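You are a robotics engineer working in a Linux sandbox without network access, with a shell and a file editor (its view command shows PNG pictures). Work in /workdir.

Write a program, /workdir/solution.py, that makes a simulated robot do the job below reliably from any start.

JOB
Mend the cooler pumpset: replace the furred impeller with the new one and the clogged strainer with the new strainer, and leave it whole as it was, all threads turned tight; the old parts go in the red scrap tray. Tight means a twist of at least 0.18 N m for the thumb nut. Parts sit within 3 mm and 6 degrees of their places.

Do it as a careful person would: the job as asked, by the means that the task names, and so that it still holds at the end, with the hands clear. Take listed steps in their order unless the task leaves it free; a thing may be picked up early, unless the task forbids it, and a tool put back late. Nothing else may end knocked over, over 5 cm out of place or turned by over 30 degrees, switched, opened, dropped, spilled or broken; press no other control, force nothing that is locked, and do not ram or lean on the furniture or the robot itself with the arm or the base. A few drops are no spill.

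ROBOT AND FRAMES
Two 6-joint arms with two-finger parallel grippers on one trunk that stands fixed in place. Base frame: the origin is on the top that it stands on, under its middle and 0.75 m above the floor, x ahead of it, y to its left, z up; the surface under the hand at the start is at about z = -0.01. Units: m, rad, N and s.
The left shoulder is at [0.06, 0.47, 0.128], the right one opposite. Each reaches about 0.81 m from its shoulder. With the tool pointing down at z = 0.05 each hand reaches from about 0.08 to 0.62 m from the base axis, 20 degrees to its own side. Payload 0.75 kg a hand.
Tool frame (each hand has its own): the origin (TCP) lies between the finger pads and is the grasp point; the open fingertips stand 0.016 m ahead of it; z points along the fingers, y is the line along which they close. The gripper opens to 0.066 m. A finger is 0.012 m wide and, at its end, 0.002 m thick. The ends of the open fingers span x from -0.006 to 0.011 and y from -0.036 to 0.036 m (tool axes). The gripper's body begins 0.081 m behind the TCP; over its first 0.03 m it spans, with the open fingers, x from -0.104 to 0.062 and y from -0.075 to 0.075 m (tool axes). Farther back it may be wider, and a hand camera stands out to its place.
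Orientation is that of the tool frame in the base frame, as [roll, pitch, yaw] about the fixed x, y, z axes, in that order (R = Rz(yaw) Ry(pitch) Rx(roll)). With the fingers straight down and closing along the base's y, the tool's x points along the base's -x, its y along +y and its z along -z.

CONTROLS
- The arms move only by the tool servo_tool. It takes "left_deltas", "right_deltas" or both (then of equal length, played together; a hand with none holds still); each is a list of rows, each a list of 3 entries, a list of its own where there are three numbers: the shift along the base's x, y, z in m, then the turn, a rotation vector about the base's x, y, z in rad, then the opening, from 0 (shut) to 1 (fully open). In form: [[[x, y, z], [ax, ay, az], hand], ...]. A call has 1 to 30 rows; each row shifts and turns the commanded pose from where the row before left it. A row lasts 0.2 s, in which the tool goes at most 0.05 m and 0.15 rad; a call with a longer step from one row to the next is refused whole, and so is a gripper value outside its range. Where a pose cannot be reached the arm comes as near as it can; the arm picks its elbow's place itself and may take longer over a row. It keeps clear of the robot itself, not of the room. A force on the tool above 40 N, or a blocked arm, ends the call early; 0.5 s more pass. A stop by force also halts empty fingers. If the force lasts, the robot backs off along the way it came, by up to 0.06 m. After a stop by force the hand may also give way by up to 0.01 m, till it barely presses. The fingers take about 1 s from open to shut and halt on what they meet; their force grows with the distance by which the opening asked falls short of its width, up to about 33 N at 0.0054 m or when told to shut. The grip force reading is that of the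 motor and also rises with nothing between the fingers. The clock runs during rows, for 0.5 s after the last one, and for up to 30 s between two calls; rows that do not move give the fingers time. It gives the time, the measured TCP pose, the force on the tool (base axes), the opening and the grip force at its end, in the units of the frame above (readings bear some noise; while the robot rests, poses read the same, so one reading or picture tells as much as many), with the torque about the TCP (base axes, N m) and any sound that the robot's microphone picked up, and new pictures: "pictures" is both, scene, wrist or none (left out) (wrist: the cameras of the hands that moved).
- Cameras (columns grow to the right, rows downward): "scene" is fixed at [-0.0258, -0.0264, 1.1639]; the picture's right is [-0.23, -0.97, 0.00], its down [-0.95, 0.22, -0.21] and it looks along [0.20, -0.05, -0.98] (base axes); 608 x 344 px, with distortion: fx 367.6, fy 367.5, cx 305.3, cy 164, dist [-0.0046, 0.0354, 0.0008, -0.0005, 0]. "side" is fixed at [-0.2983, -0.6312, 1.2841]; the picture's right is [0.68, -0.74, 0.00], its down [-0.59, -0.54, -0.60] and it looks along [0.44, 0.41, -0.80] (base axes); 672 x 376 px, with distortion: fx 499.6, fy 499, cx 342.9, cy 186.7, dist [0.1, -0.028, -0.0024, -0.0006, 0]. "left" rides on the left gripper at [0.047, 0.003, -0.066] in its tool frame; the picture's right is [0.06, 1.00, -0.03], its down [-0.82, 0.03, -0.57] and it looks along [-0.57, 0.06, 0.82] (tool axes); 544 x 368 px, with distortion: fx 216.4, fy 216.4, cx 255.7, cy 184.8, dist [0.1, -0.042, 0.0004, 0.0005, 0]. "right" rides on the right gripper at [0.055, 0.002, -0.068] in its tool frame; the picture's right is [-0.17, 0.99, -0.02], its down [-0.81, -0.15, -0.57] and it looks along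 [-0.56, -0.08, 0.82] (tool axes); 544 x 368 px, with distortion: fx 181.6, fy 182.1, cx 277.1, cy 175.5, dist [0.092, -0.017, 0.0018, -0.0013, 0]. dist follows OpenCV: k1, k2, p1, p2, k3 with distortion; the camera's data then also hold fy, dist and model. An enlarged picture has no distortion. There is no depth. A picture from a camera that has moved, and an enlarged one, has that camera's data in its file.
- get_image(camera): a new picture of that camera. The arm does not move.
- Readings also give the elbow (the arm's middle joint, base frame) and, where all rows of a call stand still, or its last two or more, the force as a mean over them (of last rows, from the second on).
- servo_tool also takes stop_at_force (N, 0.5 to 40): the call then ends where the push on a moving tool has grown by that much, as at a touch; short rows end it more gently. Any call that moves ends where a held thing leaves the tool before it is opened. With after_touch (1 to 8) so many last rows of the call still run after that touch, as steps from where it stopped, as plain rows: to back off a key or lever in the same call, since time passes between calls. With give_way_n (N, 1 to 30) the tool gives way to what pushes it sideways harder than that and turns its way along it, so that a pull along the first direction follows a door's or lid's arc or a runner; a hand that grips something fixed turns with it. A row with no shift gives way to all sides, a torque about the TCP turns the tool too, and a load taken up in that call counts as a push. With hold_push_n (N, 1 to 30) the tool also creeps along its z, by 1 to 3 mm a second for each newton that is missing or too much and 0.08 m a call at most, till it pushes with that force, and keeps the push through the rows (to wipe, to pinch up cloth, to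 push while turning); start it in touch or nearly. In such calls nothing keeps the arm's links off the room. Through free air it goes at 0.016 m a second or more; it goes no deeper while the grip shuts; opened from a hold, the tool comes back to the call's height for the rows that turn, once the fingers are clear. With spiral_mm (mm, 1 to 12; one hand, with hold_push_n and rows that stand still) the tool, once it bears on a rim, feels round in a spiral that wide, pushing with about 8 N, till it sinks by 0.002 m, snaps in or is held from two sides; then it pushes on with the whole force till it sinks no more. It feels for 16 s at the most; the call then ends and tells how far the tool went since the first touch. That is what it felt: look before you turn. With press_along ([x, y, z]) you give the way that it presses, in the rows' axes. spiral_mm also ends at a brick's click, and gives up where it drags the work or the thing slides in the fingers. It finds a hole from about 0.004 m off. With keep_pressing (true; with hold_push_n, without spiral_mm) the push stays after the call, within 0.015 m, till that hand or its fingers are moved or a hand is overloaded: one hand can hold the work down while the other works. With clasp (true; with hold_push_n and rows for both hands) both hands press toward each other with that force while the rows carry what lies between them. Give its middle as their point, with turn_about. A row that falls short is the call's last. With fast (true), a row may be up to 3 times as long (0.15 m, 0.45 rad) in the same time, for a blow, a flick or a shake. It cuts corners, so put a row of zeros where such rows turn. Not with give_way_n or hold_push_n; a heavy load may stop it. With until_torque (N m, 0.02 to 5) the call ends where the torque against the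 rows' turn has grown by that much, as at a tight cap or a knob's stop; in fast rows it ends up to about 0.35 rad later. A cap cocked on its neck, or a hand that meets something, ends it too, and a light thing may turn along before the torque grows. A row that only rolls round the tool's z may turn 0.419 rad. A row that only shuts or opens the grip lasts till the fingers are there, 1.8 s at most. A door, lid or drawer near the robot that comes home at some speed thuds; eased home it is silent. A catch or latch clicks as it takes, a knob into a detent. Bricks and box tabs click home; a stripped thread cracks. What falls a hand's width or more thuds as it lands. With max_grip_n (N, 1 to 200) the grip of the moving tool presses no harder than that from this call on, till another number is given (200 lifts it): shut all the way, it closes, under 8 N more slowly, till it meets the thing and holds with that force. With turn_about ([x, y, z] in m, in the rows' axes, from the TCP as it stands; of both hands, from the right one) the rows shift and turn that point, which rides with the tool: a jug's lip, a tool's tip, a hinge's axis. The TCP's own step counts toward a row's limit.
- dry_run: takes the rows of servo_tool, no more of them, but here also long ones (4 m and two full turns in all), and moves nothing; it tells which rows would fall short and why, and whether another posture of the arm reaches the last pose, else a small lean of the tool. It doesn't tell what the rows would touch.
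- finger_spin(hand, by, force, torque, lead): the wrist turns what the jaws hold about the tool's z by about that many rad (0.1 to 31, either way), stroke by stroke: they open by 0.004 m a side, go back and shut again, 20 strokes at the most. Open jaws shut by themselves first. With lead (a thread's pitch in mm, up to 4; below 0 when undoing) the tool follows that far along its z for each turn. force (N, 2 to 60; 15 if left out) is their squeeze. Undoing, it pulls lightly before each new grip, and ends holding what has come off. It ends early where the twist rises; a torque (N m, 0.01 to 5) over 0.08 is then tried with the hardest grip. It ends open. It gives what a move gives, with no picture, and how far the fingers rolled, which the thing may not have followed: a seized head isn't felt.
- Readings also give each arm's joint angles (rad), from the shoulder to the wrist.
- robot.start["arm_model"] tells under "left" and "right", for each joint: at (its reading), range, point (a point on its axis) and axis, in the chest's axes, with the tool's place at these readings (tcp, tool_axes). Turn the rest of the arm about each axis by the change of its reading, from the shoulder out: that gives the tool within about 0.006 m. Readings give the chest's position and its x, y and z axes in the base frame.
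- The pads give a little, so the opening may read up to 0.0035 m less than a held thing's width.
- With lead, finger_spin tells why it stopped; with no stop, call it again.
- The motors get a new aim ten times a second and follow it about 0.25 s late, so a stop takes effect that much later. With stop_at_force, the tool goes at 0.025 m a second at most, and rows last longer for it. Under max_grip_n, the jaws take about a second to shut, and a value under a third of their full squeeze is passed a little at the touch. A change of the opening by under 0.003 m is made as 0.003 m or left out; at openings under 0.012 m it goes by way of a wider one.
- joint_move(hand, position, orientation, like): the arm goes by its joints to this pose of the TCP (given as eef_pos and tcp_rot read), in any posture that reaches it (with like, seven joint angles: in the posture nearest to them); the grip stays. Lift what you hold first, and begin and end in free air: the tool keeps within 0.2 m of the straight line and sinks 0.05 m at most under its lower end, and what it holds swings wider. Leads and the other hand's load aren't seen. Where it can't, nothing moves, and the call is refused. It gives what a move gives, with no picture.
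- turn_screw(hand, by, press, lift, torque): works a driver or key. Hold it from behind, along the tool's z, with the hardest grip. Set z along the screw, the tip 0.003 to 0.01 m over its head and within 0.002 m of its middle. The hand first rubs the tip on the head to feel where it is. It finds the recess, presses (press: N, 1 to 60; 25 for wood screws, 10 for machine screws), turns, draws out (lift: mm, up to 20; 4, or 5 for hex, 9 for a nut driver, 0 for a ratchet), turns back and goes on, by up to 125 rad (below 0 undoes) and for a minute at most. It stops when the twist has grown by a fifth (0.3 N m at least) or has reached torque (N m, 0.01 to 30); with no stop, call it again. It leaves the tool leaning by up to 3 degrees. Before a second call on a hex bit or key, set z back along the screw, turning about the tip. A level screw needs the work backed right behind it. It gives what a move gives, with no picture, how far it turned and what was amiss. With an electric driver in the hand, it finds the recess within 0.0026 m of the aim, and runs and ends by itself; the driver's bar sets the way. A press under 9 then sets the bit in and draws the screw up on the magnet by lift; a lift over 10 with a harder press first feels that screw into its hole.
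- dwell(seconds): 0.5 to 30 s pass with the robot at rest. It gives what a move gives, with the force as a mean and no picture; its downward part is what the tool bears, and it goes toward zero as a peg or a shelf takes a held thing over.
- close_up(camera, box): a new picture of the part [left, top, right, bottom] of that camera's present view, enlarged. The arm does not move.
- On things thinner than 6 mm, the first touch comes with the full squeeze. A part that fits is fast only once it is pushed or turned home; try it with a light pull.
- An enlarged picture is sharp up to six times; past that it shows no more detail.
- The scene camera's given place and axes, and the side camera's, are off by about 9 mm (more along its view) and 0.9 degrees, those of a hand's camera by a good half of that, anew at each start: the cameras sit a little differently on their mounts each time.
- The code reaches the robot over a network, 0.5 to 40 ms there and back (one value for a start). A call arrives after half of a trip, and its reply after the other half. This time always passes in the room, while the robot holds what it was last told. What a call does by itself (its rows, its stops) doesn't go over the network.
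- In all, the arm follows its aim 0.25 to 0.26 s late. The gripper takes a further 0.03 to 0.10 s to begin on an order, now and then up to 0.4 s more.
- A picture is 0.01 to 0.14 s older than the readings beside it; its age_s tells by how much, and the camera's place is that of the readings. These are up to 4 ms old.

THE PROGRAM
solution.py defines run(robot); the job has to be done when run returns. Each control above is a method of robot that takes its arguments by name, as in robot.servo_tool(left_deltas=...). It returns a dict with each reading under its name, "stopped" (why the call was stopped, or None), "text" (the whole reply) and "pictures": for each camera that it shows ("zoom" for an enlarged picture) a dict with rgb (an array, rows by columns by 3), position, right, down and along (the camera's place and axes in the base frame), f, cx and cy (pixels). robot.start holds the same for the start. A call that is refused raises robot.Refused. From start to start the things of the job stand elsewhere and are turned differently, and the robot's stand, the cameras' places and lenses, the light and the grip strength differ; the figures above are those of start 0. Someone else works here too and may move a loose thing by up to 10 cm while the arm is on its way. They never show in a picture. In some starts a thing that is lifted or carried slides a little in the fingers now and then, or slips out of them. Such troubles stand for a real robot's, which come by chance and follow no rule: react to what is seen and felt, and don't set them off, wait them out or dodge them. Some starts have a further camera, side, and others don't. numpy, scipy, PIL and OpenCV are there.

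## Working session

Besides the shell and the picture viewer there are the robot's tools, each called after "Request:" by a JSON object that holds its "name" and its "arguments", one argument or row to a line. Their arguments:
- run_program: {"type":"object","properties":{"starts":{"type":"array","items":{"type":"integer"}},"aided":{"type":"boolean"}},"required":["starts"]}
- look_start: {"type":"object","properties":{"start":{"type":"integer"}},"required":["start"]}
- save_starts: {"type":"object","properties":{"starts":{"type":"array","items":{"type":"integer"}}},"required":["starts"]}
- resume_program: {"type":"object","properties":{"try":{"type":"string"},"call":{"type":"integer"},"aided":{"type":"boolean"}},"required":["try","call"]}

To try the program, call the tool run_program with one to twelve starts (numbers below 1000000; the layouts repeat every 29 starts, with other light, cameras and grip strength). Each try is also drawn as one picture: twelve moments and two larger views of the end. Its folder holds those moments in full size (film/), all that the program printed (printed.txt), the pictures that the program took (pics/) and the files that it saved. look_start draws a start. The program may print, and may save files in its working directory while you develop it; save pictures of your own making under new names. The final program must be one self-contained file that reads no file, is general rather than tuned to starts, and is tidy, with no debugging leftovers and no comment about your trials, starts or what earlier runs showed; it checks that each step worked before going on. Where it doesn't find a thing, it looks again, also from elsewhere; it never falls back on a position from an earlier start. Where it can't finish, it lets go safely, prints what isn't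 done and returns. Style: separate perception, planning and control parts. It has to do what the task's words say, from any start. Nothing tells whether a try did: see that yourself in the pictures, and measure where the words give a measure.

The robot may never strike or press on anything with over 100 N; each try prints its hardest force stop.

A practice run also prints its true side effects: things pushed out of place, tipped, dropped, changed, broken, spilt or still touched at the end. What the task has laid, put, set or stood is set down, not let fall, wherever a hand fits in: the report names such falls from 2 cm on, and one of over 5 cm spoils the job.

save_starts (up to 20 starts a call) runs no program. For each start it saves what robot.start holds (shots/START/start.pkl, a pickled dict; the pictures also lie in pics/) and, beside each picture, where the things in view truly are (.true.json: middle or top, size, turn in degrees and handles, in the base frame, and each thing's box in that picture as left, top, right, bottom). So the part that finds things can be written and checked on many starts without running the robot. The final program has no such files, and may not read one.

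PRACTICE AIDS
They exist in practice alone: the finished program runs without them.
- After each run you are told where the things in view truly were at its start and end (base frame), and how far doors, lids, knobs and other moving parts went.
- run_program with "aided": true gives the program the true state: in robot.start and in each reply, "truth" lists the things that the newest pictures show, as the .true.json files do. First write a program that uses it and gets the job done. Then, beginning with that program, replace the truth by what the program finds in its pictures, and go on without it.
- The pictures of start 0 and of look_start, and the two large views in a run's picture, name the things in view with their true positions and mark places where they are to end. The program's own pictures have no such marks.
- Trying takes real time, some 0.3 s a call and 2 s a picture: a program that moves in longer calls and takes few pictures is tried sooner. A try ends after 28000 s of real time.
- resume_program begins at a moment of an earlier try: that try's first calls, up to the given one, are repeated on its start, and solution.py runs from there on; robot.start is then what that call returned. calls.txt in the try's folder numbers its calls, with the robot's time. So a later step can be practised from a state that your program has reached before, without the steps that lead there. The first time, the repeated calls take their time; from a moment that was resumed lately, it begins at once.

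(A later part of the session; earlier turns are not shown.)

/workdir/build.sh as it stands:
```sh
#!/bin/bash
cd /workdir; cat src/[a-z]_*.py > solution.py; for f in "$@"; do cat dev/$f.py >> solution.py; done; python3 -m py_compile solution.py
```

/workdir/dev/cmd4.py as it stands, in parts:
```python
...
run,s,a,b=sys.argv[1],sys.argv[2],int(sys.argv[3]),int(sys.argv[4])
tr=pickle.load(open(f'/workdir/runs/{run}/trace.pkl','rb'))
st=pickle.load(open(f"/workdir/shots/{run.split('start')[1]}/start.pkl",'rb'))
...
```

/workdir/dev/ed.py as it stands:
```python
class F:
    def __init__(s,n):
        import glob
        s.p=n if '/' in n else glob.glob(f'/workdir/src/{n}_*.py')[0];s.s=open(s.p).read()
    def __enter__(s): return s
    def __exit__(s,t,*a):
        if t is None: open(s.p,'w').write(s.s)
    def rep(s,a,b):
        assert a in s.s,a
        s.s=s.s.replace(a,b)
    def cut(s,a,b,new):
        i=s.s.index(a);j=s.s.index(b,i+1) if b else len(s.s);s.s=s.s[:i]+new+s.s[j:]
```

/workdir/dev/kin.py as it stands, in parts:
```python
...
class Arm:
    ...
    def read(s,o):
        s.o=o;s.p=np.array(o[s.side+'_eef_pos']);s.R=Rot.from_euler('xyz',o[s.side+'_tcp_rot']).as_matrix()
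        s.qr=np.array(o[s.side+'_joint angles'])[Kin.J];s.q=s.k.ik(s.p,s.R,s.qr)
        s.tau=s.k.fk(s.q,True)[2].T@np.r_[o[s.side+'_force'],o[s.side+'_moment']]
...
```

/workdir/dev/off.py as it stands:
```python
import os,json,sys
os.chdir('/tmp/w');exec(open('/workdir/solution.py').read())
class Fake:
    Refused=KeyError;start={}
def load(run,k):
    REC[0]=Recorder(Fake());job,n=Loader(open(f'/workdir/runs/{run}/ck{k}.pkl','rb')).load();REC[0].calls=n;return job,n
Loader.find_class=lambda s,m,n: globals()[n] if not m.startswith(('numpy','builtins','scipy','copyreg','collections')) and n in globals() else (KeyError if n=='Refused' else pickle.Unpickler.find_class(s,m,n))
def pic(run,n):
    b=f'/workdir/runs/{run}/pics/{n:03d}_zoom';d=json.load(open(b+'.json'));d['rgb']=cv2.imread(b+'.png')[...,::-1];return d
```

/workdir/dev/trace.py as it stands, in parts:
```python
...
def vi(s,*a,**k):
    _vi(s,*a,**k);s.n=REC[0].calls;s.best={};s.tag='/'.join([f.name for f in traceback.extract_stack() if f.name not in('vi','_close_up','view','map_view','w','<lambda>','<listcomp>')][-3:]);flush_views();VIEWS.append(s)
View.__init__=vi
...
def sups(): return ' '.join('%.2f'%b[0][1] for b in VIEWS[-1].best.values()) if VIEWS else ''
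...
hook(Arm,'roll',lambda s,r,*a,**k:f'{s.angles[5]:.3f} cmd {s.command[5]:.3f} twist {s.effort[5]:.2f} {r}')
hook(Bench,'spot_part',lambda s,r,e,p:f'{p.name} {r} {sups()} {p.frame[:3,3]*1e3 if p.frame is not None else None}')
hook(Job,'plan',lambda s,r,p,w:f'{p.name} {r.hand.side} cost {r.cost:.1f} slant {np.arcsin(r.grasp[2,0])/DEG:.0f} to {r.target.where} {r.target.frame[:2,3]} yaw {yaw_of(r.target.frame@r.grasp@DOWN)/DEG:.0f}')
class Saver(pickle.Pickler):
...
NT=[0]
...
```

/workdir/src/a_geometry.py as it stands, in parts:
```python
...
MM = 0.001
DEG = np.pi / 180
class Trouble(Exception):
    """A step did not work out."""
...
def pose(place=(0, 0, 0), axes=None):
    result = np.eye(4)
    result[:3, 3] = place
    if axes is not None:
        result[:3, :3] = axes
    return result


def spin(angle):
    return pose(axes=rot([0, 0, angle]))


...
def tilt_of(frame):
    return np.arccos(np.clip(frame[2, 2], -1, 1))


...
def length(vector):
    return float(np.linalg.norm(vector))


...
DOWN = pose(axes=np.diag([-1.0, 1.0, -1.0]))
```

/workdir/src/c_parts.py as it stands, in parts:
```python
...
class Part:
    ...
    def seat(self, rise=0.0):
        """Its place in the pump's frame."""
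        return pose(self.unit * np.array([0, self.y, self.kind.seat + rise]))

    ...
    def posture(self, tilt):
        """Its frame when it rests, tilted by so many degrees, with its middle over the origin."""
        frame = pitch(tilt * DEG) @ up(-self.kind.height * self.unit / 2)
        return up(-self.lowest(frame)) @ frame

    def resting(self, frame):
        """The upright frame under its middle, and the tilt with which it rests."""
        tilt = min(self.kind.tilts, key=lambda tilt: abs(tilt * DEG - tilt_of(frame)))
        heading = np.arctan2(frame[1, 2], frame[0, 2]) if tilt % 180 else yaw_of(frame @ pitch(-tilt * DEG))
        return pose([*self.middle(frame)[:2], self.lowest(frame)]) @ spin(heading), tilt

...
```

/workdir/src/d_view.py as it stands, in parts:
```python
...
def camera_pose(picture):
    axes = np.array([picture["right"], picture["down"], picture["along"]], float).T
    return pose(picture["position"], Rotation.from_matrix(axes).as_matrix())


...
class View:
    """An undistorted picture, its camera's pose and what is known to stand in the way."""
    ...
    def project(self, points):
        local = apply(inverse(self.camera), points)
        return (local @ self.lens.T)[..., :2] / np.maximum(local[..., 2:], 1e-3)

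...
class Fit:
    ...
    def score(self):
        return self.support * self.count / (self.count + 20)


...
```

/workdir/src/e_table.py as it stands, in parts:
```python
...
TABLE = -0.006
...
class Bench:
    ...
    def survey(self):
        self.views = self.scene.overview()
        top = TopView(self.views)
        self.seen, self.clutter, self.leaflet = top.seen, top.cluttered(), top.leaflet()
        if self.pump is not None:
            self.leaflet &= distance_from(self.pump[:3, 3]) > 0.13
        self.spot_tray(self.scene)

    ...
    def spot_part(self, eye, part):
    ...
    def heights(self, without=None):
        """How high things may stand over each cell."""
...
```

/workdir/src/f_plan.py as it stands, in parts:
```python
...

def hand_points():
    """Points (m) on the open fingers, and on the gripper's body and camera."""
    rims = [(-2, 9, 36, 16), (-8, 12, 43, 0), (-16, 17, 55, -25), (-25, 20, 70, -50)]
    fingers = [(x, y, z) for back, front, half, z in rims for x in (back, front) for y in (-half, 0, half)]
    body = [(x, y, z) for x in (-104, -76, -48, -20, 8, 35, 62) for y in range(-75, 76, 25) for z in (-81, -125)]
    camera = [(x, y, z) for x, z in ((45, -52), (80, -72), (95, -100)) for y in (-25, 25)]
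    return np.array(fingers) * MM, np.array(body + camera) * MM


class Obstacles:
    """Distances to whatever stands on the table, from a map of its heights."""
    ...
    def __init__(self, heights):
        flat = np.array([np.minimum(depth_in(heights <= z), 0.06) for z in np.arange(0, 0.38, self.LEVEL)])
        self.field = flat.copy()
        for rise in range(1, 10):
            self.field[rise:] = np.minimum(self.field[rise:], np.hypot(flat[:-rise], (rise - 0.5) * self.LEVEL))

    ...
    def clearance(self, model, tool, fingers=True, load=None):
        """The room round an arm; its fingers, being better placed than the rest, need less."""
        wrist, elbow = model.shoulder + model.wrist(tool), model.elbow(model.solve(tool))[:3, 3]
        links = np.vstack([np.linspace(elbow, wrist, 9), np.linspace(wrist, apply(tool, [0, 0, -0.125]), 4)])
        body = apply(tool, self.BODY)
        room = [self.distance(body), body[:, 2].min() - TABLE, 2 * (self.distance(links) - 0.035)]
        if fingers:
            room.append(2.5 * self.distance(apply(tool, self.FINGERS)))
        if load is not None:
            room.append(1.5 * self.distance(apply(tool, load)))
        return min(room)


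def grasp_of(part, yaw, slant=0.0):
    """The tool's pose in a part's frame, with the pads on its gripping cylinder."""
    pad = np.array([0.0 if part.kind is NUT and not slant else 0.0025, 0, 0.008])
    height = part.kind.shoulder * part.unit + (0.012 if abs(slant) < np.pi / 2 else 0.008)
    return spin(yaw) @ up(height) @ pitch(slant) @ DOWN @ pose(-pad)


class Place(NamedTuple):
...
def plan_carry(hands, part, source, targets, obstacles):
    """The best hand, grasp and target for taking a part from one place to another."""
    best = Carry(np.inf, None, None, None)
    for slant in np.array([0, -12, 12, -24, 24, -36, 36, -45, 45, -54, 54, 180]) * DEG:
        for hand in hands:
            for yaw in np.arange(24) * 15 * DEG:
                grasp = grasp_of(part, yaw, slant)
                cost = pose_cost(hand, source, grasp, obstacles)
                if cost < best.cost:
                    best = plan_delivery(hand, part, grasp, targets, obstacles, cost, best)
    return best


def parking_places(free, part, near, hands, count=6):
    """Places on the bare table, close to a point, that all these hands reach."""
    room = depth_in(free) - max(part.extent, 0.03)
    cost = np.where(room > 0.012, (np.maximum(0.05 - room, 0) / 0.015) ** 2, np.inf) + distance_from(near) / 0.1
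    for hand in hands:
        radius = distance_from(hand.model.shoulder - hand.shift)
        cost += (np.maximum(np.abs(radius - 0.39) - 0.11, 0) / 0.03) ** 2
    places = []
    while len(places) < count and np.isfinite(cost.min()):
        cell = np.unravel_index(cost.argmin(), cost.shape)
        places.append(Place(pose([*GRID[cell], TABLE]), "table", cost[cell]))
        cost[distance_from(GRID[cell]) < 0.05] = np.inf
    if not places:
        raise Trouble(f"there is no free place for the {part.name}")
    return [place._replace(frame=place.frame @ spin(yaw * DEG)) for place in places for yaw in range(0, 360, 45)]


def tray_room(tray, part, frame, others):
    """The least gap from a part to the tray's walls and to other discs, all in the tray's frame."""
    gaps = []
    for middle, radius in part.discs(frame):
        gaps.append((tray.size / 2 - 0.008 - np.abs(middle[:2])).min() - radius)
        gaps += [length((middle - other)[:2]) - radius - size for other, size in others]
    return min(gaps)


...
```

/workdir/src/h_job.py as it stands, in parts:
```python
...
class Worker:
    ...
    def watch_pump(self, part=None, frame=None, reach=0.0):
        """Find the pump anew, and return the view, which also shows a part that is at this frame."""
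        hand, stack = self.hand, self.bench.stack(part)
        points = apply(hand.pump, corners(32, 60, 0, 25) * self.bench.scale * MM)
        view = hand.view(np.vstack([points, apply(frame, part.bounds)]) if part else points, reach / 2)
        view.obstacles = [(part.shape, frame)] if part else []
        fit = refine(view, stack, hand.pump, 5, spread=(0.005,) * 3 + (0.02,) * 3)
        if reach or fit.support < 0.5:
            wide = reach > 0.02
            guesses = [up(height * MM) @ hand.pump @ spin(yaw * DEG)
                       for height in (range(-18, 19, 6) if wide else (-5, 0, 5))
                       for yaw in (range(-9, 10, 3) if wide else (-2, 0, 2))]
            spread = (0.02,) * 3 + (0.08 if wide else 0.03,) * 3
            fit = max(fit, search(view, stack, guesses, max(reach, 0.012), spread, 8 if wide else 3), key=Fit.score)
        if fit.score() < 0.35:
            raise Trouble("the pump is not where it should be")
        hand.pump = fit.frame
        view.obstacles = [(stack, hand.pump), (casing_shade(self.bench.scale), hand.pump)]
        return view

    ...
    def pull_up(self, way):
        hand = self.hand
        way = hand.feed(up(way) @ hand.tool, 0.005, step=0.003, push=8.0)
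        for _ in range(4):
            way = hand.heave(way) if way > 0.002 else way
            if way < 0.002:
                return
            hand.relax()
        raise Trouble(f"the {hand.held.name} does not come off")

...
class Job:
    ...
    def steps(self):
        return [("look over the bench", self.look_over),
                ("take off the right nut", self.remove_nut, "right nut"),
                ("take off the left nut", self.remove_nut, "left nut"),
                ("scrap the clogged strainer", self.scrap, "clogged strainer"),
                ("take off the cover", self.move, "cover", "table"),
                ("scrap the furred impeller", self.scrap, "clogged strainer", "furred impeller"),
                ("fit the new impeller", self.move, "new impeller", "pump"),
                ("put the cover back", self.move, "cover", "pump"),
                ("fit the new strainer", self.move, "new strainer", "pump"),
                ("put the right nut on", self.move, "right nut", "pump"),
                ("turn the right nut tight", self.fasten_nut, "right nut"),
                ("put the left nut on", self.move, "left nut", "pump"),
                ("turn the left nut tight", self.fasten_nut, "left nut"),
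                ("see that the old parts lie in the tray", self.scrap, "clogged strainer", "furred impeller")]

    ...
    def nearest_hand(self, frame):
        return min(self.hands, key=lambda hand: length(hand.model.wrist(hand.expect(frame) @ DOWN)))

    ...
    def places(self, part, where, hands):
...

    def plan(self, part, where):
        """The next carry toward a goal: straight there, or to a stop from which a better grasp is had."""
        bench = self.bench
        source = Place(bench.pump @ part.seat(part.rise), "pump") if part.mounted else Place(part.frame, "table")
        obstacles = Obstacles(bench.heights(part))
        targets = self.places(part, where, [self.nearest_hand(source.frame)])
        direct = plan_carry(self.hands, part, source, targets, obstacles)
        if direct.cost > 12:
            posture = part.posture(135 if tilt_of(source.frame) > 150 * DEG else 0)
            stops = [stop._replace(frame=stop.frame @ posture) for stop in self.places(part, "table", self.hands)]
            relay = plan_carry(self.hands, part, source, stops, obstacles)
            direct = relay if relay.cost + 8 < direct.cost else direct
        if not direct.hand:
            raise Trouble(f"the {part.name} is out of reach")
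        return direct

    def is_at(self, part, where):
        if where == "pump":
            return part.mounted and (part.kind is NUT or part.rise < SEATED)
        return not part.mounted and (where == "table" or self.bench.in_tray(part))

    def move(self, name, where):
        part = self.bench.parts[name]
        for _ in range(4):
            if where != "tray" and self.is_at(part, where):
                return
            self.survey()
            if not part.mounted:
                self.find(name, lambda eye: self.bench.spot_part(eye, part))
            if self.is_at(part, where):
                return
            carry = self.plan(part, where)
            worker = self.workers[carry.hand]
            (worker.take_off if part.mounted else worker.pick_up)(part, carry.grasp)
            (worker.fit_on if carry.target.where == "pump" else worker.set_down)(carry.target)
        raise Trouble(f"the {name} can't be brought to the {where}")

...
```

```bash
cd /workdir && sed -i 's/^MAXT=9/MAXT=6/' dev/trace.py && ./build.sh debug trace && cat > /tmp/t.py <<'E'
exec(open('/workdir/dev/off.py').read())
for run,k,name,c0 in (('017_start10',11,'left nut',648),('017_start5',9,'right nut',936)):
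    job,n=load(run,k);b=job.bench
    tr=pickle.load(open(f'/workdir/runs/{run}/trace.pkl','rb'))
    z=[c for c,nm,a,r in tr if nm=='close_up']
    files=sorted([int(f.split('_')[0]) for f in os.listdir(f'/workdir/runs/{run}/pics') if f.endswith('zoom.png')])
    P=[pic(run,files[z.index(c)]) for c in range(c0,c0+9)];it=iter(P)
    cam=b.scene.correction@camera_pose(b.scene.picture)
    b.scene.overview=lambda:[View(p,cam) for p in P[:2]]
    def mv(points,margin=0):
        vs=[View(p,cam) for p in P[2:]];REC[0].calls+=1
        i=np.argmin([length(v.project(points.mean(0))-v.size/2) for v in vs]);return View(P[2+i],cam)
    b.scene.map_view=mv
    b.survey();p=b.parts[name];t=time.time();print(b.spot_part(b.scene,p),sups(),p.frame[:3,3],tilt_of(p.frame)/DEG,time.time()-t)
    for fr in (p.frame,pose([*p.frame[:2,3],TABLE])@p.posture(180)):
      for hd in range(0,360,45):
        p.frame=pose(fr[:3,3],(spin(hd*DEG)@fr)[:3,:3]);t=time.time()
        try:
            c=job.plan(p,'pump');print(hd,c.hand.side,'%.1f'%c.cost,c.target.where,tilt_of(p.frame@c.grasp@DOWN)/DEG,tilt_of(c.target.frame@c.grasp@DOWN)/DEG,(p.frame@c.grasp)[2,0],time.time()-t)
        except Trouble as e: print(hd,e);NT[0]=0
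E
python3 /tmp/t.py
```

```text
True 0.73 [0.29 0.07 0.  ] 79.66225808723058 0.8665690422058105
0 left 7.9 pump 34.703368537339074 45.0 -0.5683295483904486 0.39748311042785645
45 the left nut is out of reach
90 the left nut is out of reach
135 the left nut is out of reach
180 left 23.4 pump 34.703368537339074 45.0 -0.5683295483904486 0.4125354290008545
225 the left nut is out of reach
270 the left nut is out of reach
315 the left nut is out of reach
0 the left nut is out of reach
45 left 21.4 table 0.0 45.000000000000014 -2.4492935982947064e-16 0.447345495223999
90 the left nut is out of reach
135 the left nut is out of reach
180 the left nut is out of reach
225 left 25.8 table 0.0 45.0 0.0 0.4634082317352295
270 the left nut is out of reach
315 the left nut is out of reach
True 0.68 [ 0.15 -0.24  0.  ] 80.55613270300319 0.8435258865356445
0 the right nut is out of reach
45 the right nut is out of reach
90 left 22.9 pump 35.66005269951401 45.0 -0.5804442348573361 0.3928699493408203
135 right 15.2 pump 35.66005269951401 45.0 0.5804442348573361 0.40019893646240234
180 right 12.8 pump 35.66005269951401 45.0 -0.5804442348573361 0.43354129791259766
225 the right nut is out of reach
270 the right nut is out of reach
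315 the right nut is out of reach
0 right 12.9 table 0.0 45.000000000000014 -2.4492935982947064e-16 0.4215848445892334
45 right 22.4 table 0.0 45.000000000000014 -2.4492935982947064e-16 0.4195220470428467
90 the right nut is out of reach
135 the right nut is out of reach
180 right 16.1 table 0.0 45.000000000000014 -2.4492935982947064e-16 0.4956550598144531
225 right 22.4 table 0.0 45.000000000000014 -2.4492935982947064e-16 0.4222104549407959
270 the right nut is out of reach
315 the right nut is out of reach
```

```bash
cd /workdir && PYTHONPATH=dev python3 - <<'E'
from ed import F
with F('f') as f:
    f.rep("(0.012 if abs(slant) < np.pi / 2 else 0.008)","0.012 + 0.004 * min(np.cos(slant), 0)")
    f.rep("-45, 45, -54, 54, 180])","-45, 45, -63, 63, -81, 81, -99, 99, -117, 117, 180])")
    f.rep('''def tray_room(''','''def stopovers(places, part, hands, reluctance):
    """Places at which to grasp a part anew: upright or, where it can't be stood up yet, tipped toward an arm."""
    stops = [place._replace(cost=place.cost + 10 * reluctance) for place in places]
    for frame, where, cost in places[::8]:
        x, y, _ = min((hand.model.shoulder - frame[:3, 3] for hand in hands), key=length)
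        stops += [Place(frame @ spin(np.arctan2(y, x)) @ part.posture(min(tilt, 135)), where, cost + extra * reluctance)
                  for tilt, extra in zip(part.kind.tilts[1:], (20, 30))]
    return stops


def tray_room(''')
with F('h') as f:
    f.cut('''    def plan(self, part, where):''','''    def is_at(''','''    def plan(self, part, where, carries):
        """The next carry toward a goal: straight there or, the less gladly the more went before, to a stopover."""
        bench = self.bench
        source = Place(bench.pump @ part.seat(part.rise), "pump") if part.mounted else Place(part.frame, "table")
        targets = self.places(part, where, [self.nearest_hand(source.frame)])
        targets += stopovers(self.places(part, "table", self.hands), part, self.hands, 3 ** carries)
        carry = plan_carry(self.hands, part, source, targets, Obstacles(bench.heights(part)))
        if not carry.hand:
            raise Trouble(f"the {part.name} is out of reach")
        return carry

''')
    f.rep('''        for _ in range(4):
            if where != "tray"''','''        for carries in range(5):
            if where != "tray"''')
    f.rep("self.plan(part, where)","self.plan(part, where, carries)")
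    f.rep('''        if fit.score() < 0.35:
            raise Trouble("the pump is''','''        if fit.score() < 0.45 and reach < 0.05:
            return self.watch_pump(part, frame, 0.05)
        if fit.score() < 0.35:
            raise Trouble("the pump is''')
with F('f') as f:
    f.rep('''    if not places:
        raise Trouble(f"there is no free place for the {part.name}")
''','')
with F('/workdir/dev/trace.py') as f:
    f.rep("lambda s,r,p,w:f'{p.name} {r.hand.side} cost {r.cost:.1f} slant {np.arcsin(r.grasp[2,0])/DEG:.0f}","lambda s,r,p,w,n:f'{p.name} {r.hand.side} cost {r.cost:.1f} slant {np.arctan2(r.grasp[2,0],-r.grasp[2,2])/DEG:.0f}")
    f.rep("{p.frame[:3,3]*1e3 if p.frame is not None else None}","{np.r_[p.frame[:3,3]*1e3,tilt_of(p.frame)/DEG] if p.frame is not None else None}")
E
./build.sh debug trace; sed -i "s/job.plan(p,'pump')/job.plan(p,'pump',0)/; s/(p.frame@c.grasp)\[2,0\],time.time()-t)/tilt_of(c.target.frame)\/DEG);p.frame=c.target.frame;c=job.plan(p,'pump',1) if 1<tilt_of(p.frame)<2 else None;c and print('    then',c.cost,c.target.where)/" /tmp/t.py; python3 /tmp/t.py | sed -E 's/(\.[0-9])[0-9]{3,}/\1/g'
```

```text
True 0.73 [0.29 0.07 0.  ] 79.6 0.9
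0 left 7.9 pump 34.7 45.0 0.0
45 the left nut is out of reach
90 the left nut is out of reach
135 left 40.9 table 19.4 18.0 81.0
    then 66.3 table
180 left 23.4 pump 34.7 45.0 0.0
225 the left nut is out of reach
270 left 33.8 table 16.7 18.0 81.0
    then 67.0 table
315 the left nut is out of reach
0 the left nut is out of reach
45 the left nut is out of reach
90 the left nut is out of reach
135 the left nut is out of reach
180 the left nut is out of reach
225 the left nut is out of reach
270 the left nut is out of reach
315 the left nut is out of reach
True 0.68 [ 0.15 -0.24  0.  ] 80.5 0.9
0 right 37.3 table 18.7 18.0 81.0
    then 66.1 table
45 the right nut is out of reach
90 left 22.9 pump 35.6 45.0 0.0
135 right 15.2 pump 35.6 45.0 0.0
180 right 12.8 pump 35.6 45.0 0.0
225 right 35.1 table 3.1 0.0 81.0
    then 68.8 table
270 the right nut is out of reach
315 the right nut is out of reach
0 right 56.7 table 0.0 45.0 135.0
45 right 63.0 table 0.0 45.0 135.0
90 the right nut is out of reach
135 the right nut is out of reach
180 right 53.5 table 0.0 45.0 135.0
225 right 63.0 table 0.0 45.0 135.0
270 the right nut is out of reach
315 the right nut is out of reach
```

```bash
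cd /workdir && python3 - <<'E'
s=open('/tmp/t.py').read()
i=s.index("    for fr in")
s=s[:i]+'''    g=p.resting(p.frame)[0];g=pose([*g[:2,3],TABLE])
    def show(fr,n):
        p.frame=fr
        try:
            c=job.plan(p,'pump',n);return '%s%.0f%s%.0f'%(c.hand.side[0],c.cost,c.target.where[0],tilt_of(c.target.frame)/DEG)
        except Trouble as e: NT[0]=0;return '-'
    for tl in (81,180): print(tl,[show(g@spin(hd*DEG)@p.posture(tl),0) for hd in range(0,360,30)])
    p.frame=g
    for pl in job.places(p,'table',job.hands)[::8][:4]:
        x,y,_=min((h.model.shoulder-pl.frame[:3,3] for h in job.hands),key=length)
        print(pl.frame[:2,3],'%.1f'%pl.cost,[show(pl.frame@spin(np.arctan2(y,x)+hd*DEG)@p.posture(81),3) for hd in range(-90,91,22)])
'''
open('/tmp/t.py','w').write(s)
E
python3 /tmp/t.py | sed -E 's/(\.[0-9])[0-9]{3,}/\1/g'
```

```text
True 0.73 [0.29 0.07 0.  ] 79.6 0.8
81 ['l35t81', 'l23t81', 'l27t81', '-', '-', 'l21p0', 'l8p0', 'l9p0', 'l22p0', 'l32t81', '-', '-']
180 ['r56t135', 'r49t135', 'r55t135', '-', '-', '-', 'r56t135', 'r49t135', '-', '-', '-', '-']
[0.16 0.02] 1.6 ['r547t81', 'l547t81', 'r551t81', 'l549t81', 'r549t81', 'r548t81', 'r546t81', 'r547t81', 'r547t81']
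[ 0.14 -0.03] 2.3 ['l549t81', 'r550t81', 'l552t81', 'l546t81', 'l558t81', 'r545t81', 'r559t81', 'l554t81', 'l545t81']
[0.14 0.06] 3.3 ['l542t81', 'l543t81', 'l18p0', 'l543t81', 'l546t81', 'r543t81', 'r545t81', 'r547t81', 'l550t81']
[ 0.13 -0.08] 5.0 ['r547t81', 'l549t81', 'r14p0', 'l542t81', 'r542t81', 'r542t81', 'r13p0', 'l544t81', 'r545t81']
True 0.68 [ 0.15 -0.24  0.  ] 80.5 0.8
81 ['-', '-', 'r14p0', 'r21p0', 'r14p0', 'r8p0', 'r9p0', '-', 'r49t135', 'r35t81', 'r30t81', 'r25t81']
180 ['-', '-', '-', '-', 'r57t135', 'r52t135', '-', '-', '-', 'r57t135', 'r56t135', 'r57t135']
[ 0.15 -0.02] 1.9 ['l552t81', 'r550t81', 'l550t81', 'r550t81', 'l549t81', 'l550t81', 'r19p0', 'r19p0', 'r552t81']
[0.15 0.03] 2.3 ['r545t81', 'r551t81', 'l19p0', 'l546t81', 'l546t81', 'l546t81', 'l552t81', 'l550t81', 'l550t81']
[ 0.14 -0.07] 4.6 ['r544t81', 'l546t81', 'r545t81', 'r15p0', 'l543t81', 'l549t81', 'r543t81', 'r18p0', 'r542t81']
[0.12 0.08] 6.1 ['r19p0', 'l21p0', 'l15p0', 'l543t81', 'l546t81', 'l543t81', 'l545t81', 'l555t81', 'l550t81']
```

```bash
cd /workdir && PYTHONPATH=dev python3 - <<'E'
from ed import F
with F('f') as f:
    f.cut('def stopovers(','def tray_room(','')
    f.rep('''def parking_places(''','''def plan_relay(hands, part, source, targets, stops, obstacles, toll):
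    """The next carry toward the targets: straight there or, at a toll, to a stop where a better grasp is had."""
    targets = targets + [stop._replace(cost=stop.cost + toll) for stop in stops[0]]
    carry, tilt = plan_carry(hands, part, source, targets, obstacles), part.resting(source.frame)[1]
    if not tilt or carry.cost < 10 + toll:
        return carry
    turned = []
    for frame, where, cost in sum(stops, []):
        lying = Place(frame @ part.posture(part.kind.tilts[1]), where, cost + toll)
        cost = plan_carry(hands, part, lying, targets, obstacles).cost
        turned += [Place(frame @ part.posture(min(tilt, 135)) @ spin(yaw * DEG), where, cost) for yaw in range(0, 180, 30)]
    return min(carry, plan_carry(hands, part, source, turned, obstacles), key=lambda carry: carry.cost)


def parking_places(''')
    f.cut('def hand_points():','''        flat = np.array([np.minimum(depth_in''','''def hand_points(width):
    """Points (m) on the fingers, opened so wide, and on the gripper's body and camera."""
    rims = [(-2, 9, 3, 16), (-8, 12, 10, 0), (-16, 17, 22, -25), (-25, 20, 37, -50)]
    fingers = [(x, side * (width / MM / 2 + thickness), z)
               for back, front, thickness, z in rims for x in (back, front) for side in (-1, 0, 1)]
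    body = [(x, y, z) for x in (-104, -76, -48, -20, 8, 35, 62) for y in range(-75, 76, 25) for z in (-81, -125)]
    camera = [(x, y, z) for x, z in ((45, -52), (80, -72), (95, -100)) for y in (-25, 25)]
    return np.array(fingers) * MM, np.array(body + camera) * MM


class Obstacles:
    """Distances from a hand to whatever stands on the table, from a map of its heights."""

    LEVEL = 0.006

    def __init__(self, heights, width=0.066):
        self.fingers, self.body = hand_points(width)
''')
    f.rep('self.BODY','self.body');f.rep('self.FINGERS','self.fingers')
with F('h') as f:
    f.cut('''    def plan(self, part, where''','''        if not carry.hand:
            raise Trouble(f"the {part.name} is out of''','''    def plan(self, part, where, toll):
        bench, (left, right) = self.bench, self.hands
        source = Place(bench.pump @ part.seat(part.rise), "pump") if part.mounted else Place(part.frame, "table")
        targets = self.places(part, where, [self.nearest_hand(source.frame)])
        stops = [self.places(part, "table", hands) for hands in ([left, right], [left], [right])]
        obstacles = Obstacles(bench.heights(part), part.kind.grip * part.unit + 0.018)
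        carry = plan_relay(self.hands, part, source, targets, stops, obstacles, toll)
''')
    f.rep('for carries in range(5):','for toll in (10, 30, 100, 100, 100):')
    f.rep('self.plan(part, where, carries)','self.plan(part, where, toll)')
s=open('/tmp/t.py').read()
s=s[:s.index("    p.frame=g\n")].replace("posture(tl),0) for hd in range(0,360,30)])","posture(tl),10) for hd in range(0,360,30)],time.time()-t)")
open('/tmp/t.py','w').write(s)
E
./build.sh debug trace; python3 /tmp/t.py | sed -E 's/(\.[0-9])[0-9]{3,}/\1/g'
```

```text
True 0.73 [0.29 0.07 0.  ] 79.6 0.9
81 ['l23t81', 'l21t81', 'l22t81', 'l27t81', 'l29t81', 'l11p0', 'l8p0', 'l9p0', 'l22p0', 'l30t81', 'l33t81', 'l30t81'] 60.2
180 ['l31t135', 'l31t135', 'l31t135', 'l31t135', 'l31t135', 'l31t135', 'l31t135', 'l31t135', 'l31t135', 'l31t135', 'l31t135', 'l31t135'] 140.1
True 0.68 [ 0.15 -0.24  0.  ] 80.5 0.9
81 ['r35t81', 'r19p0', 'r14p0', 'r12p0', 'r11p0', 'r8p0', 'r9p0', 'r34t81', 'r33t81', 'r31t81', 'r27t81', 'r22t81'] 40.5
180 ['r32t135', 'r32t135', 'r32t135', 'r32t135', 'r32t135', 'r33t135', 'r28t135', 'r28t135', 'r28t135', 'r28t135', 'r28t135', 'r28t135'] 114.1
```

```bash
cd /workdir && PYTHONPATH=dev python3 - <<'E'
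from ed import F
with F('h') as f:
    f.rep('''        targets = self.places(part, "table", [hand])
''','''        targets = [Place(frame @ part.posture(tilt), where, cost + tilt)
                   for frame, where, cost in self.places(part, "table", [hand]) for tilt in part.kind.tilts]
''')
    f.rep('"""Stand what a hand holds on the table."""','"""Put what a hand holds on the table, upright if its grasp allows."""')
E
./build.sh debug trace
```

```text
(no output)
```

Request:
{"name": "run_program", "arguments": {
  "starts": [0,5,8,9,10,11,14,37,30,32,35,41]
}}

```text
start 0: the program ran to its end; ended at 1151 s after 879 calls; force stops 0; side effects: none; picture: runs/024_start0/film.png
truly, at the start (base frame, m): new impeller middle [0.13, -0.067, 0.005], turned 19.0 degrees; pump cover middle [0.289, -0.012, 0.128], turned -96.0 degrees; new strainer middle [0.333, -0.266, 0.007], turned 109.0 degrees; thumb nut middle [0.294, 0.038, 0.15], turned -96.0 degrees; thumb nut middle [0.284, -0.062, 0.153], turned 13.0 degrees; clogged strainer middle [0.289, -0.012, 0.14], turned -96.0 degrees; red scrap tray top [0.348, 0.278, -0.005], turned -93.0 degrees; cooler pumpset leaflet middle [0.596, -0.303, 0.122], turned -96.0 degrees; red scrap tray middle [0.348, 0.278, 0.006], turned -93.0 degrees; peg block middle [0.186, -0.381, 0.012], turned -91.0 degrees
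truly, at the end (base frame, m): new impeller middle [0.289, -0.012, 0.117], turned 145.0 degrees; pump cover middle [0.288, -0.012, 0.128], turned -96.0 degrees; new strainer middle [0.289, -0.012, 0.14], turned 84.0 degrees; thumb nut middle [0.294, 0.038, 0.15], turned -84.0 degrees; thumb nut middle [0.284, -0.062, 0.15], turned 76.0 degrees; furred impeller middle [0.386, 0.33, 0.01], turned 178.0 degrees; clogged strainer middle [0.335, 0.263, 0.012], turned 127.0 degrees; red scrap tray top [0.348, 0.278, -0.005], turned -93.0 degrees; peg block middle [0.186, -0.381, 0.012], turned -91.0 degrees; red scrap tray middle [0.348, 0.278, 0.006], turned -93.0 degrees; cooler pumpset leaflet middle [0.596, -0.303, 0.122], turned -96.0 degrees
ALL DONE

start 5: the program ran to its end; ended at 1101 s after 877 calls; force stops 1, the hardest at 40 N; side effects: none; picture: runs/024_start5/film.png
truly, at the start (base frame, m): new impeller middle [0.132, -0.076, 0.008], turned 109.0 degrees; pump cover middle [0.333, 0.021, 0.141], turned -89.0 degrees; new strainer middle [0.34, -0.209, 0.01], turned -144.0 degrees; thumb nut middle [0.333, 0.075, 0.166], turned -101.0 degrees; thumb nut middle [0.334, -0.034, 0.166], turned -58.0 degrees; clogged strainer middle [0.333, 0.021, 0.154], turned -89.0 degrees; red scrap tray top [0.467, 0.234, -0.004], turned -62.0 degrees; peg block middle [0.222, -0.35, 0.006], turned -79.0 degrees; red scrap tray middle [0.467, 0.234, 0.007], turned -62.0 degrees
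truly, at the end (base frame, m): new impeller middle [0.333, 0.02, 0.129], turned -152.0 degrees; pump cover middle [0.333, 0.021, 0.141], turned -89.0 degrees; new strainer middle [0.334, 0.021, 0.154], turned 90.0 degrees; thumb nut middle [0.333, 0.075, 0.165], turned -62.0 degrees; thumb nut middle [0.334, -0.034, 0.165], turned 35.0 degrees; furred impeller middle [0.472, 0.293, 0.012], turned -153.0 degrees; clogged strainer middle [0.464, 0.219, 0.014], turned 156.0 degrees; red scrap tray top [0.467, 0.234, -0.004], turned -62.0 degrees; peg block middle [0.222, -0.35, 0.006], turned -79.0 degrees; red scrap tray middle [0.467, 0.234, 0.007], turned -62.0 degrees; cooler pumpset leaflet middle [0.633, -0.305, 0.126], turned -85.0 degrees
ALL DONE

start 8: the program ran to its end; ended at 1199 s after 908 calls; force stops 0; side effects: none; picture: runs/024_start8/film.png
truly, at the start (base frame, m): new impeller middle [0.428, -0.045, 0.007], turned -128.0 degrees; pump cover middle [0.311, 0.053, 0.125], turned -83.0 degrees; new strainer middle [0.395, -0.255, 0.009], turned 138.0 degrees; thumb nut middle [0.305, 0.101, 0.148], turned 45.0 degrees; thumb nut middle [0.317, 0.004, 0.148], turned -55.0 degrees; clogged strainer middle [0.311, 0.053, 0.137], turned -83.0 degrees; red scrap tray top [0.246, 0.404, -0.003], turned -88.0 degrees; red scrap tray middle [0.246, 0.404, 0.007], turned -88.0 degrees; peg block middle [0.258, -0.34, 0.013], turned -94.0 degrees; cooler pumpset leaflet middle [0.64, -0.101, 0.136], turned -80.0 degrees
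truly, at the end (base frame, m): new impeller middle [0.311, 0.053, 0.115], turned 164.0 degrees; pump cover middle [0.312, 0.052, 0.125], turned -83.0 degrees; new strainer middle [0.311, 0.053, 0.137], turned -83.0 degrees; thumb nut middle [0.305, 0.101, 0.147], turned 92.0 degrees; thumb nut middle [0.317, 0.004, 0.147], turned -83.0 degrees; furred impeller middle [0.216, 0.439, 0.011], turned 138.0 degrees; clogged strainer middle [0.258, 0.388, 0.013], turned 56.0 degrees; red scrap tray top [0.246, 0.403, -0.003], turned -88.0 degrees; red scrap tray middle [0.246, 0.403, 0.007], turned -88.0 degrees; peg block middle [0.258, -0.34, 0.013], turned -94.0 degrees
ALL DONE

start 9: the program ran to its end; ended at 1023 s after 783 calls; force stops 1, the hardest at 40 N; side effects: none; picture: runs/024_start9/film.png
truly, at the start (base frame, m): new impeller middle [0.291, -0.25, 0.008], turned 131.0 degrees; pump cover middle [0.349, -0.064, 0.135], turned -86.0 degrees; new strainer middle [0.38, -0.305, 0.01], turned -91.0 degrees; thumb nut middle [0.345, -0.012, 0.159], turned -155.0 degrees; thumb nut middle [0.354, -0.117, 0.159], turned -86.0 degrees; clogged strainer middle [0.349, -0.064, 0.148], turned -86.0 degrees; red scrap tray top [0.34, 0.244, -0.003], turned -119.0 degrees; red scrap tray middle [0.34, 0.244, 0.008], turned -119.0 degrees; peg block middle [0.379, -0.473, 0.015], turned -132.0 degrees; cooler pumpset leaflet middle [0.635, -0.214, 0.133], turned -82.0 degrees
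truly, at the end (base frame, m): new impeller middle [0.35, -0.064, 0.124], turned 155.0 degrees; pump cover middle [0.35, -0.064, 0.135], turned -86.0 degrees; new strainer middle [0.35, -0.064, 0.148], turned 94.0 degrees; thumb nut middle [0.345, -0.012, 0.159], turned 66.0 degrees; thumb nut middle [0.354, -0.117, 0.159], turned 51.0 degrees; furred impeller middle [0.296, 0.217, 0.012], turned 14.0 degrees; clogged strainer middle [0.357, 0.249, 0.014], turned -81.0 degrees; red scrap tray top [0.34, 0.243, -0.003], turned -119.0 degrees; peg block middle [0.379, -0.473, 0.015], turned -132.0 degrees; red scrap tray middle [0.34, 0.243, 0.008], turned -119.0 degrees
Trying to turn the left nut tight: the right hand was stopped in its turn.
ALL DONE

start 10: the program ran to its end; ended at 1066 s after 808 calls; force stops 0; side effects: none; picture: runs/024_start10/film.png
truly, at the start (base frame, m): new impeller middle [0.178, -0.09, 0.01], turned 68.0 degrees; pump cover middle [0.305, -0.113, 0.141], turned -93.0 degrees; new strainer middle [0.345, -0.352, 0.012], turned -176.0 degrees; thumb nut middle [0.308, -0.059, 0.166], turned -37.0 degrees; thumb nut middle [0.302, -0.167, 0.165], turned 112.0 degrees; clogged strainer middle [0.305, -0.113, 0.154], turned -93.0 degrees; red scrap tray top [0.376, 0.182, -0.002], turned -88.0 degrees; peg block middle [0.25, -0.449, 0.008], turned -44.0 degrees; cooler pumpset leaflet middle [0.62, -0.376, 0.134], turned -92.0 degrees; red scrap tray middle [0.376, 0.182, 0.01], turned -88.0 degrees
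truly, at the end (base frame, m): new impeller middle [0.305, -0.113, 0.129], turned -153.0 degrees; pump cover middle [0.305, -0.113, 0.141], turned -92.0 degrees; new strainer middle [0.305, -0.113, 0.154], turned -92.0 degrees; thumb nut middle [0.308, -0.059, 0.165], turned 139.0 degrees; thumb nut middle [0.302, -0.167, 0.165], turned 131.0 degrees; furred impeller middle [0.422, 0.232, 0.014], turned -132.0 degrees; clogged strainer middle [0.37, 0.17, 0.017], turned -50.0 degrees; red scrap tray top [0.376, 0.182, -0.002], turned -88.0 degrees; peg block middle [0.25, -0.449, 0.008], turned -44.0 degrees; cooler pumpset leaflet middle [0.62, -0.376, 0.134], turned -92.0 degrees; red scrap tray middle [0.376, 0.182, 0.01], turned -88.0 degrees
ALL DONE

start 11: the program ran to its end; ended at 1147 s after 870 calls; force stops 0; side effects: none; picture: runs/024_start11/film.png
truly, at the start (base frame, m): new impeller middle [0.109, -0.086, 0.012], turned 152.0 degrees; pump cover middle [0.207, -0.033, 0.142], turned -83.0 degrees; new strainer middle [0.274, -0.177, 0.014], turned -147.0 degrees; thumb nut middle [0.2, 0.02, 0.167], turned -151.0 degrees; thumb nut middle [0.213, -0.086, 0.166], turned -143.0 degrees; clogged strainer middle [0.207, -0.033, 0.155], turned -83.0 degrees; red scrap tray top [0.22, 0.21, 0.0], turned -84.0 degrees; red scrap tray middle [0.22, 0.21, 0.012], turned -84.0 degrees; cooler pumpset leaflet middle [0.52, -0.207, 0.138], turned -79.0 degrees; peg block middle [0.249, -0.371, 0.01], turned -128.0 degrees
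truly, at the end (base frame, m): new impeller middle [0.207, -0.033, 0.13], turned -145.0 degrees; pump cover middle [0.207, -0.033, 0.142], turned -83.0 degrees; new strainer middle [0.207, -0.034, 0.155], turned -83.0 degrees; thumb nut middle [0.2, 0.02, 0.165], turned -9.0 degrees; thumb nut middle [0.213, -0.086, 0.165], turned -45.0 degrees; furred impeller middle [0.256, 0.254, 0.016], turned -41.0 degrees; clogged strainer middle [0.207, 0.191, 0.018], turned 136.0 degrees; red scrap tray top [0.221, 0.21, 0.0], turned -85.0 degrees; peg block middle [0.249, -0.371, 0.01], turned -128.0 degrees; red scrap tray middle [0.221, 0.21, 0.012], turned -85.0 degrees; cooler pumpset leaflet middle [0.52, -0.207, 0.138], turned -79.0 degrees
Trying to fit the new impeller: the new impeller is not where it was.
ALL DONE

start 14: the program ran to its end; ended at 159 s after 114 calls; force stops 0; side effects: none; picture: runs/024_start14/film.png
truly, at the start (base frame, m): new impeller middle [0.243, -0.177, 0.013], turned 111.0 degrees; pump cover middle [0.329, -0.075, 0.137], turned -90.0 degrees; new strainer middle [0.383, -0.244, 0.015], turned 79.0 degrees; thumb nut middle [0.329, -0.024, 0.162], turned 115.0 degrees; thumb nut middle [0.33, -0.126, 0.162], turned 145.0 degrees; clogged strainer middle [0.329, -0.075, 0.15], turned -90.0 degrees; red scrap tray top [0.196, 0.243, 0.001], turned -116.0 degrees; red scrap tray middle [0.196, 0.243, 0.012], turned -116.0 degrees; peg block middle [0.285, -0.493, 0.019], turned -84.0 degrees; cooler pumpset leaflet middle [0.661, -0.284, 0.13], turned -89.0 degrees
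truly, at the end (base frame, m): new impeller middle [0.243, -0.177, 0.013], turned 111.0 degrees; pump cover middle [0.329, -0.075, 0.137], turned -90.0 degrees; new strainer middle [0.383, -0.244, 0.015], turned 79.0 degrees; thumb nut middle [0.329, -0.024, 0.162], turned 115.0 degrees; thumb nut middle [0.33, -0.126, 0.162], turned 145.0 degrees; clogged strainer middle [0.329, -0.075, 0.15], turned -90.0 degrees; red scrap tray top [0.196, 0.243, 0.001], turned -116.0 degrees; peg block middle [0.285, -0.493, 0.019], turned -84.0 degrees; red scrap tray middle [0.196, 0.243, 0.012], turned -116.0 degrees
Trying to look over the bench: the pump is not where it should be.
Trying to look over the bench: the pump is not where it should be.
Trying to look over the bench: the pump is not where it should be.
Trying to look over the bench: the pump is not where it should be.
Trying to look over the bench: the pump is not where it should be.
Trying to look over the bench: the pump is not where it should be.
GAVE UP 0

start 37: the program ran to its end; ended at 1217 s after 956 calls; force stops 1, the hardest at 40 N; side effects: none; picture: runs/024_start37/film.png
truly, at the start (base frame, m): new impeller middle [0.428, -0.045, 0.007], turned -128.0 degrees; pump cover middle [0.311, 0.053, 0.125], turned -83.0 degrees; new strainer middle [0.395, -0.255, 0.009], turned 138.0 degrees; thumb nut middle [0.305, 0.101, 0.148], turned 45.0 degrees; thumb nut middle [0.317, 0.004, 0.148], turned -55.0 degrees; clogged strainer middle [0.311, 0.053, 0.137], turned -83.0 degrees; red scrap tray top [0.246, 0.404, -0.003], turned -88.0 degrees; red scrap tray middle [0.246, 0.404, 0.007], turned -88.0 degrees; peg block middle [0.258, -0.34, 0.013], turned -94.0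 degrees; cooler pumpset leaflet middle [0.64, -0.101, 0.136], turned -80.0 degrees
truly, at the end (base frame, m): new impeller middle [0.311, 0.053, 0.115], turned -85.0 degrees; pump cover middle [0.312, 0.053, 0.125], turned -83.0 degrees; new strainer middle [0.312, 0.053, 0.137], turned 97.0 degrees; thumb nut middle [0.305, 0.101, 0.147], turned -114.0 degrees; thumb nut middle [0.317, 0.004, 0.147], turned 61.0 degrees; furred impeller middle [0.213, 0.456, 0.011], turned 138.0 degrees; clogged strainer middle [0.257, 0.392, 0.013], turned 58.0 degrees; red scrap tray top [0.246, 0.404, -0.003], turned -88.0 degrees; red scrap tray middle [0.246, 0.404, 0.007], turned -88.0 degrees; peg block middle [0.258, -0.34, 0.013], turned -94.0 degrees
ALL DONE

start 30: the program ran to its end; ended at 1131 s after 885 calls; force stops 2, the hardest at 40 N; side effects: none; picture: runs/024_start30/film.png
truly, at the start (base frame, m): new impeller middle [0.251, -0.337, 0.008], turned 153.0 degrees; pump cover middle [0.338, -0.091, 0.126], turned -85.0 degrees; new strainer middle [0.457, -0.371, 0.01], turned 160.0 degrees; thumb nut middle [0.333, -0.043, 0.147], turned -85.0 degrees; thumb nut middle [0.342, -0.139, 0.149], turned -44.0 degrees; clogged strainer middle [0.338, -0.091, 0.137], turned -85.0 degrees; red scrap tray top [0.197, 0.176, -0.002], turned -86.0 degrees; peg block middle [0.303, -0.511, 0.015], turned -117.0 degrees; cooler pumpset leaflet middle [0.684, -0.342, 0.133], turned -84.0 degrees; red scrap tray middle [0.197, 0.176, 0.009], turned -86.0 degrees
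truly, at the end (base frame, m): new impeller middle [0.338, -0.091, 0.115], turned 33.0 degrees; pump cover middle [0.338, -0.091, 0.126], turned -85.0 degrees; new strainer middle [0.338, -0.09, 0.137], turned -85.0 degrees; thumb nut middle [0.333, -0.043, 0.147], turned -102.0 degrees; thumb nut middle [0.342, -0.139, 0.147], turned 133.0 degrees; furred impeller middle [0.229, 0.231, 0.012], turned -175.0 degrees; clogged strainer middle [0.192, 0.157, 0.014], turned -45.0 degrees; red scrap tray top [0.197, 0.176, -0.002], turned -86.0 degrees; peg block middle [0.303, -0.511, 0.015], turned -117.0 degrees
ALL DONE

start 32: the program ran to its end; ended at 1012 s after 794 calls; force stops 0; side effects: none; picture: runs/024_start32/film.png
truly, at the start (base frame, m): new impeller middle [0.085, -0.213, 0.006], turned 70.0 degrees; pump cover middle [0.227, -0.025, 0.128], turned -85.0 degrees; new strainer middle [0.287, -0.231, 0.008], turned -51.0 degrees; thumb nut middle [0.222, 0.025, 0.15], turned -85.0 degrees; thumb nut middle [0.231, -0.075, 0.15], turned -85.0 degrees; clogged strainer middle [0.227, -0.025, 0.14], turned -85.0 degrees; red scrap tray top [0.268, 0.305, -0.005], turned -43.0 degrees; cooler pumpset leaflet middle [0.556, -0.135, 0.118], turned -80.0 degrees; red scrap tray middle [0.268, 0.305, 0.007], turned -43.0 degrees; peg block middle [0.269, -0.414, 0.004], turned -62.0 degrees
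truly, at the end (base frame, m): new impeller middle [0.227, -0.025, 0.117], turned -24.0 degrees; pump cover middle [0.227, -0.026, 0.128], turned -84.0 degrees; new strainer middle [0.226, -0.024, 0.14], turned -84.0 degrees; thumb nut middle [0.222, 0.025, 0.15], turned -86.0 degrees; thumb nut middle [0.231, -0.075, 0.15], turned 159.0 degrees; furred impeller middle [0.223, 0.313, 0.01], turned -84.0 degrees; clogged strainer middle [0.296, 0.294, 0.012], turned 99.0 degrees; red scrap tray top [0.269, 0.305, -0.005], turned -43.0 degrees; peg block middle [0.269, -0.414, 0.004], turned -62.0 degrees; red scrap tray middle [0.269, 0.305, 0.007], turned -43.0 degrees
Trying to put the left nut on: the left nut slipped from the fingers.
ALL DONE

start 35: the program ran to its end; ended at 1049 s after 817 calls; force stops 0; side effects: none; picture: runs/024_start35/film.png
truly, at the start (base frame, m): new impeller middle [0.236, -0.241, 0.014], turned 133.0 degrees; pump cover middle [0.275, -0.035, 0.147], turned -87.0 degrees; new strainer middle [0.352, -0.273, 0.016], turned -48.0 degrees; thumb nut middle [0.272, 0.02, 0.172], turned -87.0 degrees; thumb nut middle [0.279, -0.089, 0.172], turned -87.0 degrees; clogged strainer middle [0.275, -0.035, 0.16], turned -87.0 degrees; red scrap tray top [0.406, 0.256, 0.002], turned -109.0 degrees; peg block middle [0.254, -0.371, 0.012], turned -52.0 degrees; cooler pumpset leaflet middle [0.585, -0.234, 0.129], turned -82.0 degrees; red scrap tray middle [0.406, 0.256, 0.013], turned -109.0 degrees
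truly, at the end (base frame, m): new impeller middle [0.276, -0.035, 0.135], turned 159.0 degrees; pump cover middle [0.275, -0.034, 0.147], turned -87.0 degrees; new strainer middle [0.276, -0.034, 0.161], turned 93.0 degrees; thumb nut middle [0.272, 0.02, 0.172], turned -105.0 degrees; thumb nut middle [0.279, -0.089, 0.172], turned 145.0 degrees; furred impeller middle [0.394, 0.309, 0.018], turned -67.0 degrees; clogged strainer middle [0.408, 0.233, 0.02], turned 30.0 degrees; red scrap tray top [0.407, 0.256, 0.002], turned -109.0 degrees; peg block middle [0.254, -0.371, 0.012], turned -52.0 degrees; red scrap tray middle [0.407, 0.256, 0.013], turned -109.0 degrees
ALL DONE

start 41: the program ran to its end; ended at 1514 s after 1258 calls; force stops 0; side effects: none; picture: runs/024_start41/film.png
truly, at the start (base frame, m): new impeller middle [0.205, -0.264, 0.013], turned 68.0 degrees; pump cover middle [0.306, -0.098, 0.149], turned -84.0 degrees; new strainer middle [0.44, -0.041, 0.015], turned 63.0 degrees; thumb nut middle [0.3, -0.042, 0.176], turned 85.0 degrees; thumb nut middle [0.312, -0.154, 0.174], turned -84.0 degrees; clogged strainer middle [0.306, -0.098, 0.163], turned -84.0 degrees; red scrap tray top [0.161, 0.242, 0.001], turned -91.0 degrees; peg block middle [0.268, -0.501, 0.02], turned -82.0 degrees; red scrap tray middle [0.161, 0.242, 0.012], turned -91.0 degrees; cooler pumpset leaflet middle [0.632, -0.359, 0.131], turned -82.0 degrees
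truly, at the end (base frame, m): new impeller middle [0.306, -0.098, 0.137], turned -84.0 degrees; pump cover middle [0.306, -0.099, 0.149], turned -84.0 degrees; new strainer middle [0.307, -0.098, 0.163], turned -84.0 degrees; thumb nut middle [0.3, -0.042, 0.174], turned -106.0 degrees; thumb nut middle [0.312, -0.154, 0.174], turned -177.0 degrees; furred impeller middle [0.191, 0.285, 0.017], turned -135.0 degrees; clogged strainer middle [0.151, 0.22, 0.02], turned -50.0 degrees; red scrap tray top [0.161, 0.241, 0.001], turned -91.0 degrees; peg block middle [0.268, -0.501, 0.02], turned -82.0 degrees; red scrap tray middle [0.161, 0.241, 0.012], turned -91.0 degrees; cooler pumpset leaflet middle [0.632, -0.359, 0.131], turned -82.0 degrees
Trying to fit the new strainer: the pump is not where it should be.
Trying to fit the new strainer: the new strainer does not go on.
Trying to fit the new strainer: the new strainer is not where it was.
ALL DONE
```

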